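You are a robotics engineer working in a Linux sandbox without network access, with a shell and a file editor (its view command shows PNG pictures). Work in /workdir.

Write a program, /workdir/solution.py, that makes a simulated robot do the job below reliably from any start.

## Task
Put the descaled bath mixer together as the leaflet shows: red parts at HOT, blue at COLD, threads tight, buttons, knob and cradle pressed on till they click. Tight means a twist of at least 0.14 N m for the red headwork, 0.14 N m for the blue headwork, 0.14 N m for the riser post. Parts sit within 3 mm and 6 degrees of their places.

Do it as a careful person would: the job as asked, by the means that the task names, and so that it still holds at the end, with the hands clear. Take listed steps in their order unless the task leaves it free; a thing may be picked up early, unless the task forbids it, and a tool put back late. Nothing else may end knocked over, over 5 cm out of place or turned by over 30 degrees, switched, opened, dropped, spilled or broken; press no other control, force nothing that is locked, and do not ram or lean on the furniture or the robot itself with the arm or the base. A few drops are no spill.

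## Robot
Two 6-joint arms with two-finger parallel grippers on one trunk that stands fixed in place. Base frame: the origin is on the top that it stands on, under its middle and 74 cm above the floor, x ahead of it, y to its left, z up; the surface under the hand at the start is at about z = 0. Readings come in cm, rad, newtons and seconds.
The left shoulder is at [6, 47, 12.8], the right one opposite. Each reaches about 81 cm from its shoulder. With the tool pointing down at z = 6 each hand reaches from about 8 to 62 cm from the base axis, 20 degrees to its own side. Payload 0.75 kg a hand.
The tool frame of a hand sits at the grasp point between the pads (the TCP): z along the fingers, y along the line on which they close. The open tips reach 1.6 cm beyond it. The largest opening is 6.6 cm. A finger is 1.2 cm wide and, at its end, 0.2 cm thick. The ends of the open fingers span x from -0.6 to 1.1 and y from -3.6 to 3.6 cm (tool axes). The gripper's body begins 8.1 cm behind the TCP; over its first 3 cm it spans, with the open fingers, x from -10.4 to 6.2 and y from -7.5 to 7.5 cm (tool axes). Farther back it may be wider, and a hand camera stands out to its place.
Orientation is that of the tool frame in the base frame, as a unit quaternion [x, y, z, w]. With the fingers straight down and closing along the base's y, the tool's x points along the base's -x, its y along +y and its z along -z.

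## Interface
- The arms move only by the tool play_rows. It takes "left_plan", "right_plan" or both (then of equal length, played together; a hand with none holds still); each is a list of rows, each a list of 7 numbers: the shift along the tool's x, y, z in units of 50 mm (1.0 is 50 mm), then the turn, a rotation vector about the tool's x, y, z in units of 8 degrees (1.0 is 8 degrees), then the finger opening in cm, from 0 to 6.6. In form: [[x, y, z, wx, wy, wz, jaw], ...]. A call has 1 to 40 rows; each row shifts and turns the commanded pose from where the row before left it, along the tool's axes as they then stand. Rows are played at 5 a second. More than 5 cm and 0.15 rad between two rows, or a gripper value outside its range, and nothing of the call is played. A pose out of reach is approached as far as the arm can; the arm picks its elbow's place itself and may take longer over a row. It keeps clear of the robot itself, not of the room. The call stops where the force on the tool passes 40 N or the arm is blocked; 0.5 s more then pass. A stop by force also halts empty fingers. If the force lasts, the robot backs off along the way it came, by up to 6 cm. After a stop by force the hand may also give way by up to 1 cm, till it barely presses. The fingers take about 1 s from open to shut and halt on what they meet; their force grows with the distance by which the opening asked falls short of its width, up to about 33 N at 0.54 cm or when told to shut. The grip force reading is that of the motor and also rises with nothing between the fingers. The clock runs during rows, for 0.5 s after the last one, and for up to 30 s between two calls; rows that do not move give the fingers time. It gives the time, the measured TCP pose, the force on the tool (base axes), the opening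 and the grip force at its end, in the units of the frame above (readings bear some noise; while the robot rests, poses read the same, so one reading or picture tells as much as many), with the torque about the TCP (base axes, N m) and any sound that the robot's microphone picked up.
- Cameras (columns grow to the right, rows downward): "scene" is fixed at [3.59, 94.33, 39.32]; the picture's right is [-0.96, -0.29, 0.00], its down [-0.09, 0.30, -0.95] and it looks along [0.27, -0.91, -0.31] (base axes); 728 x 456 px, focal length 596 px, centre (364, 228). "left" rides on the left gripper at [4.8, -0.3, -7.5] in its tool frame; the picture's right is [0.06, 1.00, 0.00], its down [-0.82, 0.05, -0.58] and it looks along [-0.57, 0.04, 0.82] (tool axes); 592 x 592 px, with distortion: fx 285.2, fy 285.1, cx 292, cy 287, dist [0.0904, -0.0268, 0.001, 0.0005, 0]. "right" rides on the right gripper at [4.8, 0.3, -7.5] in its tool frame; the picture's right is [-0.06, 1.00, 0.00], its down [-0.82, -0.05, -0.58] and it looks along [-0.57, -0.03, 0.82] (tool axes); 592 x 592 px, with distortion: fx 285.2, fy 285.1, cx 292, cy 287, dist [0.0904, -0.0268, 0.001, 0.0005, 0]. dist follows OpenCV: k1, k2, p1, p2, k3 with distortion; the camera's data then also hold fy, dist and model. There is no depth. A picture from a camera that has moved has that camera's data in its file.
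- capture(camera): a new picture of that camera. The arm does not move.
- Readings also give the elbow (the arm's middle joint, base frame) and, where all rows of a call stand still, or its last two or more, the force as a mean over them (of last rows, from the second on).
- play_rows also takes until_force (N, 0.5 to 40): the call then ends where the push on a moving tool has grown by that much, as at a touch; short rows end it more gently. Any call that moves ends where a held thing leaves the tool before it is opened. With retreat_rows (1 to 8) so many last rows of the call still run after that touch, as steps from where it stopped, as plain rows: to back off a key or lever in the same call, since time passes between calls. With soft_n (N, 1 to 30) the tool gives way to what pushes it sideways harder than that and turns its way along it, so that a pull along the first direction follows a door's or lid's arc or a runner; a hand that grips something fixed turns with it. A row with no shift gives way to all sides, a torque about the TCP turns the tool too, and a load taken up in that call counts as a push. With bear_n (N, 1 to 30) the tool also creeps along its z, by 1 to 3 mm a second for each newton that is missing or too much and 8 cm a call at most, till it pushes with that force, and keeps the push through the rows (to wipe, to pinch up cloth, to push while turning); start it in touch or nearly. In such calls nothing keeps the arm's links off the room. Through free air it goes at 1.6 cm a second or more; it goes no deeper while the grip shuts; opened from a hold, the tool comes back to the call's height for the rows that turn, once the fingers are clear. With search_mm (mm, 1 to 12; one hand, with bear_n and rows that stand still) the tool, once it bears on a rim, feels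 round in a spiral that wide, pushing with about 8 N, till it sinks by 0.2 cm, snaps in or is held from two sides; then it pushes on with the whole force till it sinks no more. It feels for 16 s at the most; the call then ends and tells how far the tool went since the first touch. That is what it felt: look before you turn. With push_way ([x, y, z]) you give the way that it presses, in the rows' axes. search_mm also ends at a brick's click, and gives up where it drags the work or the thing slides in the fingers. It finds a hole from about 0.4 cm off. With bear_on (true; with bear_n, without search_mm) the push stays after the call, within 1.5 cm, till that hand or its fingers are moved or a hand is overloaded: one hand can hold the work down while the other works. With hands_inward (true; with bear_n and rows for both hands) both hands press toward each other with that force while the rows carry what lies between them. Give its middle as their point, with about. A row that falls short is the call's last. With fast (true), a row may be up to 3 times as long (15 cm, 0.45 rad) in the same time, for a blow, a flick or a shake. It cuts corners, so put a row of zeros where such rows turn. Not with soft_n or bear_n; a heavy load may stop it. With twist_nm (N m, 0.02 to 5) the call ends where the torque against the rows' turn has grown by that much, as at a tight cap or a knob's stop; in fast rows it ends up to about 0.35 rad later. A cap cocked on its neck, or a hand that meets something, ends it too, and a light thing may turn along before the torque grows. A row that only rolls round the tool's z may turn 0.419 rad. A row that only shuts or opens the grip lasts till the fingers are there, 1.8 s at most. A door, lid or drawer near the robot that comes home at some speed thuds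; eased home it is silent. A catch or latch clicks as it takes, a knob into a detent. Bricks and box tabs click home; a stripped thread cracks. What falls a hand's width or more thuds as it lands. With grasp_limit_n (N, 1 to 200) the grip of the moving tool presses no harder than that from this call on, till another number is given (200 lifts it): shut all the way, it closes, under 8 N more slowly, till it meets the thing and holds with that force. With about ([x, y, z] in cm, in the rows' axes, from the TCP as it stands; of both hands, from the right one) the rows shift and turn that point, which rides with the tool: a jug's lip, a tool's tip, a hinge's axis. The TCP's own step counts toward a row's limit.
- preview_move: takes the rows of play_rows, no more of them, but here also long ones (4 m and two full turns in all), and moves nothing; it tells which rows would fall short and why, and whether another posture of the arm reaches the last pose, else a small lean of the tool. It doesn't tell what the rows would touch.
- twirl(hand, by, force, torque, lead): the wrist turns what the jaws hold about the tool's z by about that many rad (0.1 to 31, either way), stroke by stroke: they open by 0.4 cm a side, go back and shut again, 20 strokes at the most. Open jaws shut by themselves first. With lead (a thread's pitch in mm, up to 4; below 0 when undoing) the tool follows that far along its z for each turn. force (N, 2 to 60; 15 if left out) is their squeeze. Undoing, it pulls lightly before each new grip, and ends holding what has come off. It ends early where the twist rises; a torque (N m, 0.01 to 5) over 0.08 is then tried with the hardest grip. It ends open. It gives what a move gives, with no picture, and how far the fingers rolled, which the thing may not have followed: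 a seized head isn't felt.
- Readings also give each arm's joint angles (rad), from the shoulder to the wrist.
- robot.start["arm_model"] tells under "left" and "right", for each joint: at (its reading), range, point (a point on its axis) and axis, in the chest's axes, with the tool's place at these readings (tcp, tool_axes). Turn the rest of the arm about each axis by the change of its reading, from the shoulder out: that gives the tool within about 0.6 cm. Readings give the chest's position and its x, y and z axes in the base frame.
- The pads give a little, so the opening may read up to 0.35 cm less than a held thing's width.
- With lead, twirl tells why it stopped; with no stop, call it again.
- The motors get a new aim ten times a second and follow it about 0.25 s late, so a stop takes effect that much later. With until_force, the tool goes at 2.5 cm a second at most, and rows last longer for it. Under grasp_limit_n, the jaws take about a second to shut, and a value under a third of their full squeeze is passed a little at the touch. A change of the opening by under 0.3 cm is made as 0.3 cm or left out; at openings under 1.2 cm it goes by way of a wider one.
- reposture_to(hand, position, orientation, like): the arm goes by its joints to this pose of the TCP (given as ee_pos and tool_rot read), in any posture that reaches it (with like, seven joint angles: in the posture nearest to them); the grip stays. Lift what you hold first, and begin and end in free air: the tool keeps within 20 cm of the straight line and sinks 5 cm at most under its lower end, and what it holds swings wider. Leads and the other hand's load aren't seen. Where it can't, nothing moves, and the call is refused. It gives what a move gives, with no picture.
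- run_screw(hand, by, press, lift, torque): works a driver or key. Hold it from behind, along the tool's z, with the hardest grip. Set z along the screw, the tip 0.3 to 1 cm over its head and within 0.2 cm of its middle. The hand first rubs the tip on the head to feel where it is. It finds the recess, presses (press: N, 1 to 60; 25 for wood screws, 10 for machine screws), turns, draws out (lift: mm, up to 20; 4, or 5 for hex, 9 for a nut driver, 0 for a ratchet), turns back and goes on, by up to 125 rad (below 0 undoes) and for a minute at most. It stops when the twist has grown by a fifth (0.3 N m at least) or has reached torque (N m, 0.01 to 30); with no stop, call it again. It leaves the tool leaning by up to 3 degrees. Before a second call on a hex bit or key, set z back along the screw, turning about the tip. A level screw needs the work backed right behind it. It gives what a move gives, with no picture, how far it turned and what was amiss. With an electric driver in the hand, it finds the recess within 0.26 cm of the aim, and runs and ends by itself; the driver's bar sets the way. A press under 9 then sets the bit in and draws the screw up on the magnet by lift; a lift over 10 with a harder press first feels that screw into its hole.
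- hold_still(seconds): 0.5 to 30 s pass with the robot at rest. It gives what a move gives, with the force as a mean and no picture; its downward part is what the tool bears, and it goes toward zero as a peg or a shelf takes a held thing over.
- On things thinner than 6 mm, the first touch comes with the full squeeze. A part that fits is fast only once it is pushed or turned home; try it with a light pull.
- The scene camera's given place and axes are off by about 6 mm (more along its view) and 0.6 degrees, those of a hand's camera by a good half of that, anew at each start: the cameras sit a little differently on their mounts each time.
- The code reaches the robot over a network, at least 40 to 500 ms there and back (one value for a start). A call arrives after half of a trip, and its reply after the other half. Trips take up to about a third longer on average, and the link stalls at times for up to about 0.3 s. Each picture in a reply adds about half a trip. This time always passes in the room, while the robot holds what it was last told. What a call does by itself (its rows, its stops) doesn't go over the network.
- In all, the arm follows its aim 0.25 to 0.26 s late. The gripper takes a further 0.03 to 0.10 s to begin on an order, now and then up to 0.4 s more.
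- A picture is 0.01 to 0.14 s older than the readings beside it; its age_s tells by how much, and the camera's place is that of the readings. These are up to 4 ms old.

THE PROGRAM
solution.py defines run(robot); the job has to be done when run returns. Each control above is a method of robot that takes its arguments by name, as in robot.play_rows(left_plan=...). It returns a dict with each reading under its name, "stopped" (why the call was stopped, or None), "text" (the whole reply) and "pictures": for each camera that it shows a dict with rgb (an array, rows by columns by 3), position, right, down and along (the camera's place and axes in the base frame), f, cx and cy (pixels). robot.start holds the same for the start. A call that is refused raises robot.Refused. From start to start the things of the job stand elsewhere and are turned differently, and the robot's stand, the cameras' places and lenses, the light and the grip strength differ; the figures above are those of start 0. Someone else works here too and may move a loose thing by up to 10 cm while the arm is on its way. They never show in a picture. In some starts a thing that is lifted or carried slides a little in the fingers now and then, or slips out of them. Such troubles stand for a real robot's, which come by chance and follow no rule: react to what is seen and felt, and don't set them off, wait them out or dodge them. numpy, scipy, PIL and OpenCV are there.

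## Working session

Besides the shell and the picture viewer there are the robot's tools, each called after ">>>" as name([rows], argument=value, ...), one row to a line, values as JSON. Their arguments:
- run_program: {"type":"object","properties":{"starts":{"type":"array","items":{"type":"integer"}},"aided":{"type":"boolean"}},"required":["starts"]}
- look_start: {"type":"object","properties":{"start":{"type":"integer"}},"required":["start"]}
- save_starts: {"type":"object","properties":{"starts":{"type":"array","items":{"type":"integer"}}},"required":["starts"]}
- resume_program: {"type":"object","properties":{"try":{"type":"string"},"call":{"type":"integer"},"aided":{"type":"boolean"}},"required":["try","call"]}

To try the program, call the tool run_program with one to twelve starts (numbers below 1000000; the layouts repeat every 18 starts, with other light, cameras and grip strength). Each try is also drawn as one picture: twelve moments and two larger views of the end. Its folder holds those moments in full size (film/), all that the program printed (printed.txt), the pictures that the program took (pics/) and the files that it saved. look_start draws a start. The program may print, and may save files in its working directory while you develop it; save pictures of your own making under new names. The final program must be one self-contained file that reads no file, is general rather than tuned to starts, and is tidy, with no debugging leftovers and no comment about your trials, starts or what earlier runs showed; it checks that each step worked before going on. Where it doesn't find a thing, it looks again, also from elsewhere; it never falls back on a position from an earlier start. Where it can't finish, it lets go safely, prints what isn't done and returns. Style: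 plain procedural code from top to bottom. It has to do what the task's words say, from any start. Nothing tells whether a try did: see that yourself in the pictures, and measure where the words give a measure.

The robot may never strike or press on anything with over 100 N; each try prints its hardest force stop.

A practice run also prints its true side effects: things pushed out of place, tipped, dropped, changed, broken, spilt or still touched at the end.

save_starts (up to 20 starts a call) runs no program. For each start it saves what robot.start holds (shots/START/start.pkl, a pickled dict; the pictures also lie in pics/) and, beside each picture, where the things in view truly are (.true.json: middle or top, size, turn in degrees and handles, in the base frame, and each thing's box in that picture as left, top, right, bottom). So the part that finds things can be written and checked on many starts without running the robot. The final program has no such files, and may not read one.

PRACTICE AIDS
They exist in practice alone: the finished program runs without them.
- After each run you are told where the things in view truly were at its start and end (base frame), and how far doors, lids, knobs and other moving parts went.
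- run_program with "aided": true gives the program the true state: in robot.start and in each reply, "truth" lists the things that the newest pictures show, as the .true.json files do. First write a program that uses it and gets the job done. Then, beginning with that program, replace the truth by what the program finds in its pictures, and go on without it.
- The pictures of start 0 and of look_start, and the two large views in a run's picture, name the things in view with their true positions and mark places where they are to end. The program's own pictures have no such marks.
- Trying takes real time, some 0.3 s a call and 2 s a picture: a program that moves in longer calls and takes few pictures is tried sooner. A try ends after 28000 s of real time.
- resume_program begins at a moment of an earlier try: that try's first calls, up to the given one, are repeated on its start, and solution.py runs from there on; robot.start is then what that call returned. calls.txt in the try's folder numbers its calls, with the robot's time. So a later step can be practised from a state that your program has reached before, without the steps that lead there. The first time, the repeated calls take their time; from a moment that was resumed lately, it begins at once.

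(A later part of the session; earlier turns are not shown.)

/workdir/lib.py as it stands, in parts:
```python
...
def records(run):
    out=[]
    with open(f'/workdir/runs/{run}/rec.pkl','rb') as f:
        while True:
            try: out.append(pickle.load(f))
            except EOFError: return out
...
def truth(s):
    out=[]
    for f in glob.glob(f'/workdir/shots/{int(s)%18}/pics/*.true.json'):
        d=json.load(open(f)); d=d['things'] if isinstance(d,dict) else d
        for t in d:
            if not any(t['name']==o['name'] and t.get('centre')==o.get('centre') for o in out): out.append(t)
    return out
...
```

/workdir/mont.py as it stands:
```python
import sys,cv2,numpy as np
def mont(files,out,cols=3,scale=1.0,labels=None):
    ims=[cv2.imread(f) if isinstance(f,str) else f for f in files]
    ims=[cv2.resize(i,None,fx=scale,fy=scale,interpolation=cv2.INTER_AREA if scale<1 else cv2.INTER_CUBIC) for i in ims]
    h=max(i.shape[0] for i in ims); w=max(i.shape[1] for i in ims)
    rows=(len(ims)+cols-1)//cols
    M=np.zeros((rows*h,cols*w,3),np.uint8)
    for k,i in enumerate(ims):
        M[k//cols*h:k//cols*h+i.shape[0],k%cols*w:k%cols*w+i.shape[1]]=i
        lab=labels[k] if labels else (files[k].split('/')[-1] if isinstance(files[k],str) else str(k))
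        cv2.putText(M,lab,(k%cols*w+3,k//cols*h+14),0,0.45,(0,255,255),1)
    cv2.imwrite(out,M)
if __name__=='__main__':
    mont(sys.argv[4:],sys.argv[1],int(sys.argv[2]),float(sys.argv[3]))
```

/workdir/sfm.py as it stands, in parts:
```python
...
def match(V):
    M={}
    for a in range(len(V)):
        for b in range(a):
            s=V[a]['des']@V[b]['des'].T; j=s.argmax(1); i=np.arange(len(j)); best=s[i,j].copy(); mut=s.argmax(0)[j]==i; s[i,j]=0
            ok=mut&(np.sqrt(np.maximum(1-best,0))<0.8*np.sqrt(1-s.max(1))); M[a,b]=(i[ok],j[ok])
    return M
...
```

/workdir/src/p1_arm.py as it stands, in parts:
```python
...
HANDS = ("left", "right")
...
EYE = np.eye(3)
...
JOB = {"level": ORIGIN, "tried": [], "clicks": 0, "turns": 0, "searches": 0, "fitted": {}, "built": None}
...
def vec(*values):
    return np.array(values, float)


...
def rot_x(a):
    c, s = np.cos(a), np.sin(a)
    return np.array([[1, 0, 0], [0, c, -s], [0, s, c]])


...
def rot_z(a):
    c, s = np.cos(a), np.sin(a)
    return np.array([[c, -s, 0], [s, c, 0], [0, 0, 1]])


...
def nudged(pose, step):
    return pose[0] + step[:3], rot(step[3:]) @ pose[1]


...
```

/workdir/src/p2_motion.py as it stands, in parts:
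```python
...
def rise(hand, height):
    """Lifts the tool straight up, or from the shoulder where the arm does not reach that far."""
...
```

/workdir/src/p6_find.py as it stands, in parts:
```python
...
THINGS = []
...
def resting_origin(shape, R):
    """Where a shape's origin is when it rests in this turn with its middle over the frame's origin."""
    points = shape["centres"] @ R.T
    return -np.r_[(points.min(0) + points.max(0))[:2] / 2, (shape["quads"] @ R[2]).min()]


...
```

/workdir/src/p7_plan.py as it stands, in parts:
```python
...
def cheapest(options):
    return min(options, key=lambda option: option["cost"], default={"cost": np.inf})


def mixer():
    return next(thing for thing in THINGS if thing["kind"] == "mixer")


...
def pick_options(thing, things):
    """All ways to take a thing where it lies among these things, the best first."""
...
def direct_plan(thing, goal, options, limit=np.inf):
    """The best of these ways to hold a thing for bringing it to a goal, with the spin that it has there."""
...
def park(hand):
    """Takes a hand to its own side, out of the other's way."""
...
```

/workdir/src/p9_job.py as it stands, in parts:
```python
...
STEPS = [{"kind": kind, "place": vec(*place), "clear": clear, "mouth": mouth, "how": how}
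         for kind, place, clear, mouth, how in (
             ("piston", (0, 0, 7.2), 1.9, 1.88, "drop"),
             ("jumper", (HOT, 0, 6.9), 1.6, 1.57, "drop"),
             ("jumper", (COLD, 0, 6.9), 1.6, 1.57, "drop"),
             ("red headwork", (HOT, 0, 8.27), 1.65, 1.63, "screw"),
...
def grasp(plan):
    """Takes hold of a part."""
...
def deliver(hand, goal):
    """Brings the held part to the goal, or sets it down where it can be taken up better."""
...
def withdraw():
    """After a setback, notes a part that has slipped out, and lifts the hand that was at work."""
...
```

View /workdir/v/a.png

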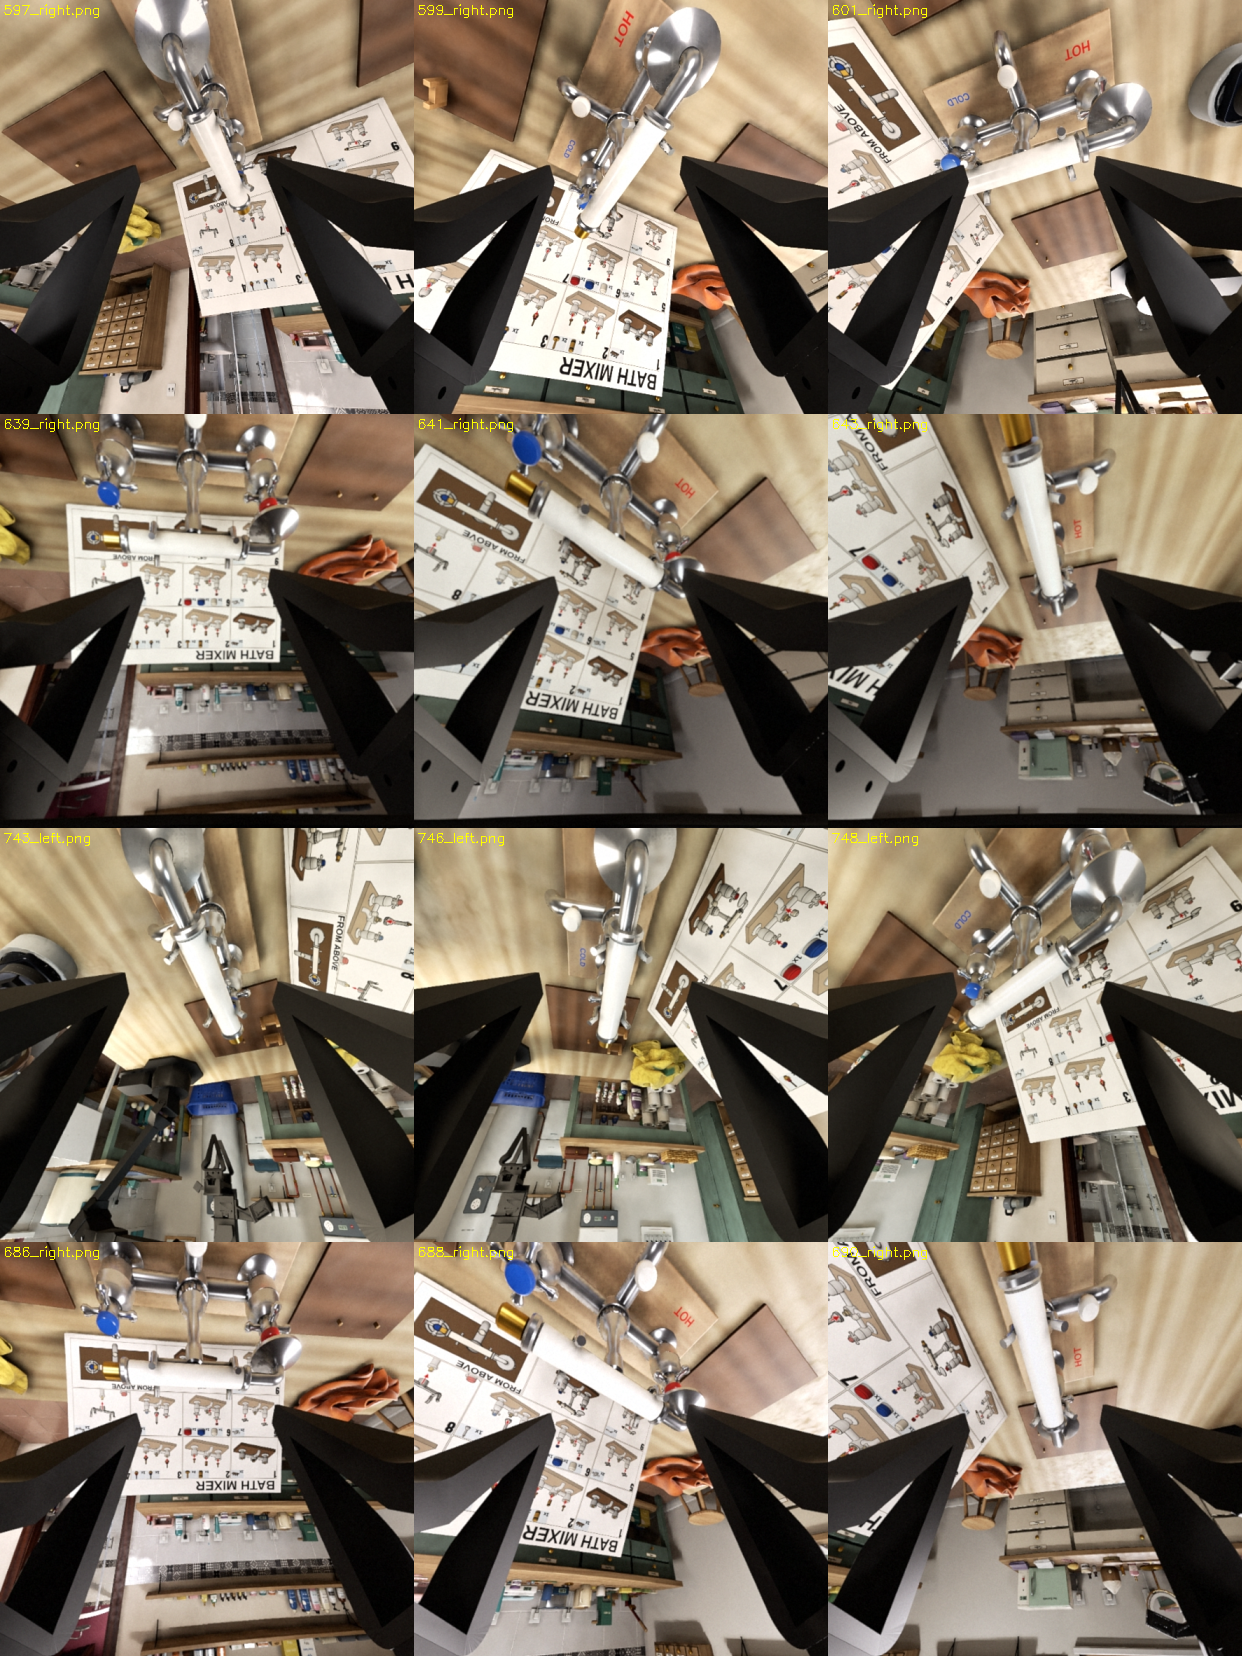

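```bash
cd /workdir && grep -h -B12 -A12 "PRESS" runs/022_start216/dbg.txt | grep -i "button\|PRESS\|push\|HEARD" | cut -c1-200 | head -30; python3 - <<'EOF'
from lib import *
import collections
C=collections.Counter()
for r in sorted(glob.glob('runs/022*'))[:8]:
    seq=[]
    for n,name,k,d,w in records(r[5:]):
        if d.get('heard'): seq.append('H')
        T=d.get('truth') if d['pictures'] else None
        for t in T or []:
            if t['name']=='blue index button' and 14<t['centre'][2]<14.9:
                z=t['centre'][2]
                if not seq or seq[-1]!=z: seq.append(z)
    print(r,seq)
EOF
```

```text
[576 1164s] push 12 [-0.06  0.79 -0.28] [ 4.7 -8.6 17.3]
[582 1170s] PRESS 1.63 left [ 0.34 -0.19 -0.92]
[589 1182s] HEARD snap
[589 1182s] push 16 [-2.51  2.11 -1.06] [ 9.2 -5.8 20.9]
runs/022_start216 ['H', 'H', 'H', 14.3, 'H', 14.3]
runs/022_start217 ['H', 'H', 14.5, 'H', 14.3, 'H', 14.3]
runs/022_start218 []
runs/022_start219 ['H', 'H', 'H', 14.3, 'H', 14.3]
runs/022_start220 ['H', 'H', 14.7, 14.5, 'H', 14.3, 'H', 14.3]
runs/022_start221 ['H', 'H', 'H', 14.3, 'H', 14.3]
runs/022_start222 ['H', 'H', 14.5, 'H', 14.3, 'H', 14.3]
runs/022_start223 ['H', 'H', 'H', 14.3, 'H', 14.3]
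```

```bash
cd /workdir && python3 - <<'EOF'
import re
for s in (249,240,231):
    L=[l.split() for l in open(f'runs/028_start{s}/calls.txt') if re.match(r'\d',l)]
    out=[];n=0
    for l in L:
        if l[3]=='capture': out.append('%d@%d'%(n,float(l[1]))); n=0
        else: n+=1
    print(s,' '.join(out[18:]))
EOF
ls runs/028_start249/pics/*.png | wc -l; sed -n '/def final_numbers/,/def load_final/p' lib.py
```

```text
249 2@111 5@122 1@125 8@136 1@149 5@162 1@164 4@170 6@179 1@215 5@227 7@245 1@249 1@252 1@256 2@274 5@287 1@290 5@297 7@308 2@318 6@333 1@336 8@348 1@354 3@359 7@376 8@392 8@410 14@432 18@457 1@465 5@479 1@482 7@494 1@496 8@509 2@526 3@530 7@547 7@563 7@579 17@607 2@621 5@631 1@634 10@649 1@657 5@670 1@672 9@687 2@705 5@715 8@738 1@742 1@745 1@749 1@757 5@769 1@772 5@780 10@796 2@806 5@818 1@821 5@828 10@844 2@856 5@868 1@870 9@885 1@894 5@905 1@907 7@918 0@918 1@928 6@945 1@947 5@955 3@960 2@973 8@986 0@986 1@994 5@1006 1@1009 6@1020 1@1027 3@1031 8@1049 8@1066 8@1083 9@1103 22@1130 12@1145 1@1153 5@1165 1@1167 6@1178 3@1183 1@1190 9@1206 1@1212 5@1223 1@1226 8@1239 1@1245 1@1248 1@1251 1@1255
240 2@106 6@117 1@119 8@130 1@140 5@151 1@153 7@163 2@200 5@212 7@229 1@232 1@235 1@239 1@252 5@264 1@266 7@276 1@286 5@300 1@302 6@317 1@320 8@331 1@339 3@343 8@360 8@376 7@391 18@419 1@425 5@439 1@442 6@450 8@461 2@475 3@479 8@496 7@511 7@526 17@555 1@566 7@578 1@581 1@584 1@587 1@608 5@618 1@621 10@635 1@643 1@647 1@654 1@658 1@668 5@681 1@684 9@698 2@713 5@726 1@728 3@733 4@739 5@746 4@752 10@767 1@773 5@783 1@786 9@799 2@811 5@820 1@822 8@834 1@841 5@851 1@853 6@862 0@862 1@871 5@882 1@885 4@890 5@897 4@902 3@907 5@913 5@920 5@927 4@932 4@938 2@957 7@970 1@973 1@976 1@980 1@991 5@1001 1@1003 6@1012 0@1012 2@1027 5@1037 1@1039 7@1049 1@1056 3@1060 7@1076 8@1092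 8@1107 8@1125 17@1144 1@1151 5@1162 1@1164 7@1175 3@1180 1@1183 9@1198 1@1206 5@1216 1@1219 8@1230 2@1241 1@1244 1@1247 1@1250
231 2@120 6@134 1@137 7@150 1@161 6@176 1@178 8@192 1@228 5@241 8@265 1@269 1@273 1@277 1@288 5@301 1@304 6@315 2@327 5@341 1@345 8@359 1@366 3@371 7@389 7@407 8@426 20@463 1@470 5@486 1@489 8@503 2@521 3@526 7@544 7@562 8@581 19@615 2@630 5@642 1@645 10@663 1@671 5@686 1@689 5@699 10@717 2@736 5@747 7@764 1@768 1@772 1@776 2@795 6@808 1@812 10@829 2@841 5@854 1@857 9@874 2@886 5@899 1@902 9@920 1@929 5@941 1@944 7@957 0@958 1@969 6@989 1@992 4@999 3@1005 2@1019 8@1033 0@1034 1@1042 6@1057 1@1060 7@1073 1@1080 3@1085 8@1106 8@1125 7@1142 9@1165 19@1192 1@1200 6@1214 1@1217 6@1228 3@1235 1@1241 9@1259 1@1266 5@1279 1@1282 8@1297 1@1304 1@1307 1@1311 1@1315
132
def final_numbers(run): return sorted(int(f.split('/')[-1].split('_')[0]) for f in glob.glob(f'/workdir/runs/{run}/pics/*.png'))[3:]
def load_final(run,fresh=False):
```

```bash
cd /workdir && cat > picat.py <<'EOF'
"""picat.py RUN t0 t1 : picture files of captures in a time range"""
import sys,glob,re
run=sys.argv[1]
T=[float(l.split()[1]) for l in open(f'runs/{run}/calls.txt') if re.match(r'\d',l) and 'capture' in l]
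F=sorted(glob.glob(f'runs/{run}/pics/*.png'),key=lambda f:int(f.split('/')[-1].split('_')[0]))
F=[f for f in F if not f.split('/')[-1].startswith('000')]
print(' '.join(f for f,t in zip(F,T) if float(sys.argv[2])<=t<=float(sys.argv[3])))
EOF
python3 mont.py v/a.png 4 0.6 $(python3 picat.py 028_start240 870 958)
```

```text
(no output)
```

View /workdir/v/a.png

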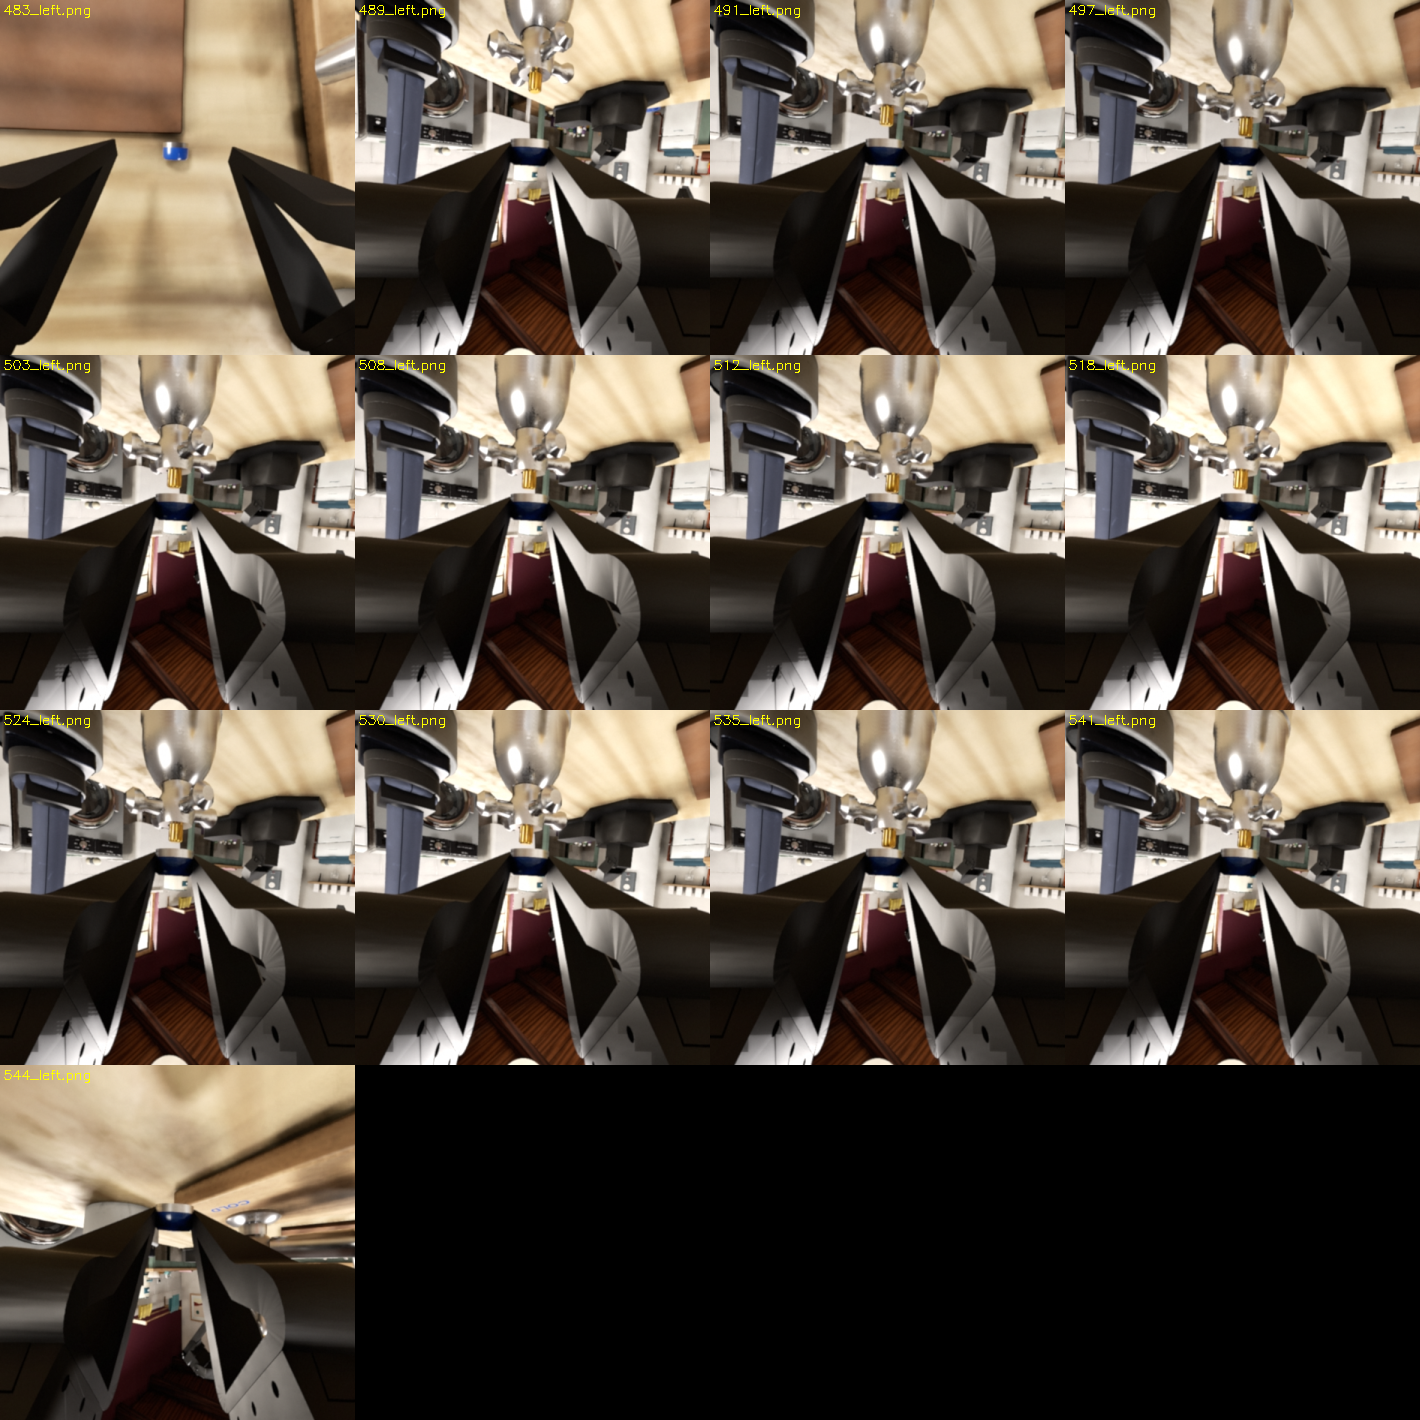

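```bash
cd /workdir && cat build.py; cat m_dev.py; cat lg.sh r.sh; df -h . | tail -1
```

```text
"""build.py [main.py]  -> dev solution.py ; build.py final -> clean solution.py"""
import sys,glob,re,os
src=''.join(open(f).read() for f in sorted(glob.glob('/workdir/src/p*.py')))
if sys.argv[1:]==['final']:
    out=''.join(l for l in src.splitlines(True) if not l.rstrip().endswith('#DEV'))
else:
    main=open(sys.argv[1]).read().replace('__RESUME__',repr(os.path.abspath(sys.argv[2]) if len(sys.argv)>2 else None))
    out=("import os,sys\nos.environ['OMP_NUM_THREADS']=os.environ['OPENBLAS_NUM_THREADS']='1'\nsys.path.insert(0,'/workdir')\nfrom devhook import *\n"+src+'\ncv2.setNumThreads(1)\n'+main+
         "\n_run=run\ndef run(robot):\n    try: _run(Wrap(robot))\n    finally: dbg('END wall',round(time.time()-T0),'cpu',round(time.process_time()))\n")
compile(out,'solution.py','exec'); open('/workdir/solution.py','w').write(out); print('built',len(out.splitlines()),'lines')

NAMES={'mixer':'bath mixer body','jumper':'washer jumper','shroud':'bell shroud','piston':'diverter piston','handle':'cross handle','handset':'shower handset','red button':'red index button','blue button':'blue index button','knob':'diverter knob','riser':'riser post','cradle':'handset cradle'}
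def show(v,thing,tag):
    u=project(v,local(v['camera'],points_of(thing)))[0]; c=(u.min(0)+u.max(0))/2; h=np.ptp(u,axis=0).max()*0.75+10
    if tag=='mixer' or h>230: c,h=vec(290,230),230
    s=180/h; M=np.array([[s,0,180-s*c[0]],[0,s,180-s*c[1]]]); im=cv2.warpAffine(v['rgb'][:,:,::-1].copy(),M,(360,360),flags=cv2.INTER_CUBIC)
    for p in outline_points(v,thing['shape'],thing['pose'])[1]@M[:,:2].T+M[:,2]: cv2.circle(im,tuple(np.int32(p*16).tolist()),12,(0,255,0),-1,cv2.LINE_AA,4)
    cv2.imwrite('s%04d_%s.jpg'%(LAST['n'],tag),im)
def tell(hand,thing,tag):
    """true place of the thing on the mixer"""
    if not LAST['truth']: return
    if hand: look(hand)
    T=LAST['truth']; m=[t for t in T if t['name']=='bath mixer body']
    if m: LAST['m']=m[0]
    if 'm' not in LAST: return
    m=LAST['m']; R=rot_z(np.radians(m['yaw'])); M=(vec(*m['centre'])*vec(1,1,0)+R@vec(0,2.3,0),R)
    p=held_pose(hand)[0] if hand and ARM[hand]['held'] else thing['pose'][0]
    c=[t for t in T if t['name']==NAMES.get(thing['kind'],thing['kind'])]
    if not c: return dbg('TRUE',tag,'unseen')
    t=min(c,key=lambda t:norm(vec(*t['centre'])-p)); q=thing['shape']['quads'].reshape(-1,3); mid=(q.min(0)+q.max(0))/2
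    dbg('TRUE',tag,thing['kind'],local(M,vec(*t['centre']))-mid,'tilt',t['tilt'],'yaw',(t['yaw']-m['yaw']+180)%360-180,'mixer',m['centre'],m['yaw'])
RESUME=__RESUME__
def snapshot(goal):
    A={h:{k:v for k,v in ARM[h].items() if k not in('maps','inside')} for h in HANDS}
    T=[dict(t) for t in THINGS]; ids={id(t):n for t,n in zip(THINGS,T)}
    for t in T:
        if t['kind'] in KINDS and t['kind']!='mixer': t['shape']=None
    for h in HANDS:
        if A[h]['held']: A[h]['held']=ids[id(A[h]['held'])]
        if 'plan' in A[h]: A[h]['plan']={k:(True if k=='thing' else v) for k,v in A[h]['plan'].items()}
    pickle.dump((A,T,{k:v for k,v in JOB.items() if k not in('robot','cloud')},[s is goal for s in STEPS].index(True),LAST.get('m')),open('state%04d.pkl'%LAST['n'],'wb'))
def resume(todo):
    A,T,J,k,m=pickle.load(open(RESUME,'rb'))
    for h in HANDS: ARM[h].update(A[h])
    for t in T: t['shape']=t['shape'] or KINDS[t['kind']][0]
    THINGS[:]=T; JOB.update(J)
    if 'fitted' not in J:
        k+=2*(k>=12); JOB['fitted']={tuple(g['place']):(g['kind'],(g['place']-THREAD_DEPTH*(g['how']=='screw')*UP,EYE)) for g in STEPS[:k]}
    del todo[:k]
    if m: LAST['m']=m
    return True
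if RESUME:
    _read_camera=read_camera
    def read_camera(hand,start):
        d=os.path.dirname(RESUME); st=pickle.load(open(d+'/rec.pkl','rb'))[3]
        if hand not in start['pictures']: start=dict(st,pictures={c:dict(p,rgb=cv2.imread(d+'/'+p['file'])[:,:,::-1].copy()) for c,p in st['pictures'].items()})
        _read_camera(hand,start)
#!/bin/bash
# lg.sh RUN [pattern]  -> filtered log
grep -v "^  " runs/$1/dbg.txt | sed -E 's/ \/ (left|right) joints allow a turn about the tool.s z of: \[[^]]*\]//; s/(left|right) joints allow a turn about the tool.s z of: \[[^]]*\]( \/ )?//' | grep -v "SAYS $" | grep -E "${2:-.}" | cut -c1-${3:-220}
#!/bin/bash
./lg.sh $1 "" ${4:-150} | awk -v a=$2 -v b=$3 '{n=substr($1,2)+0} n>=a&&n<=b' | sed -E 's/\[ +/[/g; s/ +/ /g'
/dev/vda        252G   26G   56G  32% /
```

```bash
cd /workdir && python3 - <<'EOF'
from lib import *
for s in range(250,262):
    m=[t for t in truth(str(s%18)) if t['name']=='bath mixer body'][0]; print(s,m['centre'],m['yaw'])
EOF
cat devhook.py | head -60
```

```text
250 [32.4, -1.2, 4.6] -127.0
251 [38.0, 3.7, 4.6] -87.0
252 [33.8, 4.1, 4.6] -94.0
253 [31.0, 1.8, 4.6] -80.0
254 [27.8, -1.1, 4.6] 117.0
255 [35.4, 1.7, 4.6] 105.0
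256 [33.4, 2.5, 4.6] -76.0
257 [33.0, 1.3, 4.6] -95.0
258 [24.8, 1.1, 4.6] -165.0
259 [35.9, -2.9, 4.6] -82.0
260 [27.7, 4.2, 4.6] -16.0
261 [30.3, 2.1, 4.6] -85.0
"""dev: wraps the robot so that every call and reply is recorded; dbg() goes to dbg.txt"""
import pickle,time,os,cv2,numpy as np
T0=time.time(); REC=[]; LAST={'t':0.0,'n':0,'truth':None}
def dbg(*a,level=1):
    with np.printoptions(precision=2,suppress=True,linewidth=220):
        s=' '.join(('%.3g'%x if isinstance(x,(float,np.floating)) else str(x)) for x in a)
    with open('dbg.txt','a') as f: f.write(('  ' if level>1 else '')+'[%d %.0fs] '%(LAST['n'],LAST['t'])+s+'\n')
def keep(name,k,r):
    d={a:b for a,b in r.items() if a!='pictures'}; d['pictures']={}
    for c,p in r.get('pictures',{}).items():
        f='im%04d_%s.png'%(LAST['n'],c[0]); cv2.imwrite(f,p['rgb'][:,:,::-1]); d['pictures'][c]=dict({a:b for a,b in p.items() if a!='rgb'},file=f)
    LAST['t']=r.get('time',LAST['t']); LAST['truth']=r.get('truth',LAST['truth'])
    with open('rec.pkl','ab') as f: pickle.dump((LAST['n'],name,k,d,time.time()-T0),f)
def stash(kind,**k):
    with open('stash.pkl','ab') as f: pickle.dump((LAST['n'],kind,k),f)
class Wrap:
    def __init__(s,robot): s.r=robot; s.start=robot.start; s.Refused=robot.Refused; keep('start',{},robot.start)
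    def __getattr__(s,name):
        def f(**k):
            r=getattr(s.r,name)(**k); LAST['n']+=1; keep(name,k,r); return r
        return f
```

```bash
cd /workdir && cp m_dev.py m_rear.py && cat >> m_rear.py <<'EOF'
TESTS={32.4:('rear',0,(-5,26,0),90),31.0:('rear',9,(-3,-14,0),90),35.4:('rear',5,(2,16,0),0),33.0:('mixer',12),35.9:('mixer',7),30.3:('rear',12,(-4,30,0),0)}
_install=install
def install(goal):
    k=[s is goal for s in STEPS].index(True)
    m=[t for t in JOB['robot'].start['truth'] if t['name']=='bath mixer body']
    test=TESTS.get(round(m[0]['centre'][0],1)) if m else None
    if test and test[1]==k:
        dbg('TEST',test); JOB.update(tried=[],clicks=0,turns=0)
        if test[0]=='mixer':
            for h in HANDS: park(h)
            mixer()['pose']=nudged(mixer()['pose'],vec(-2.5,2,0,0,0,0.25))
        else:
            try:
                t=[t for t in THINGS if t['kind']==goal['kind']][0]; options=pick_options(t,THINGS); plans=[]
                for spot,yaw in product((vec(*test[2]),vec(*test[2])*vec(1,-1,1)),(np.pi/2,-np.pi/2)):
                    for tilt in (test[3],90-test[3]):
                        R=rot_z(yaw)@rot_x(np.radians(tilt)); laid=spot+resting_origin(t['shape'],R),R
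                        p=direct_plan(t,{'pose':laid,'how':'lay','clear':0.3,'mouth':-laid[0][2]-0.1,'fall':0.5},options)
                        plans.append(dict(p,cost=p['cost']+5*(tilt!=test[3])+8*(spot[1]!=test[2][1])))
                plan=dict(cheapest(plans),thing=t); dbg('TEST plan',plan['cost'])
                if plan['cost']<np.inf:
                    grasp(plan); rise(plan['hand'],4); deliver(plan['hand'],goal)
                    t['pose']=vec(28,20,8),EYE
            except Setback as e: dbg('TEST setback',e); withdraw()
    return _install(goal)
EOF
python3 build.py m_rear.py
```

```text
built 2499 lines
```

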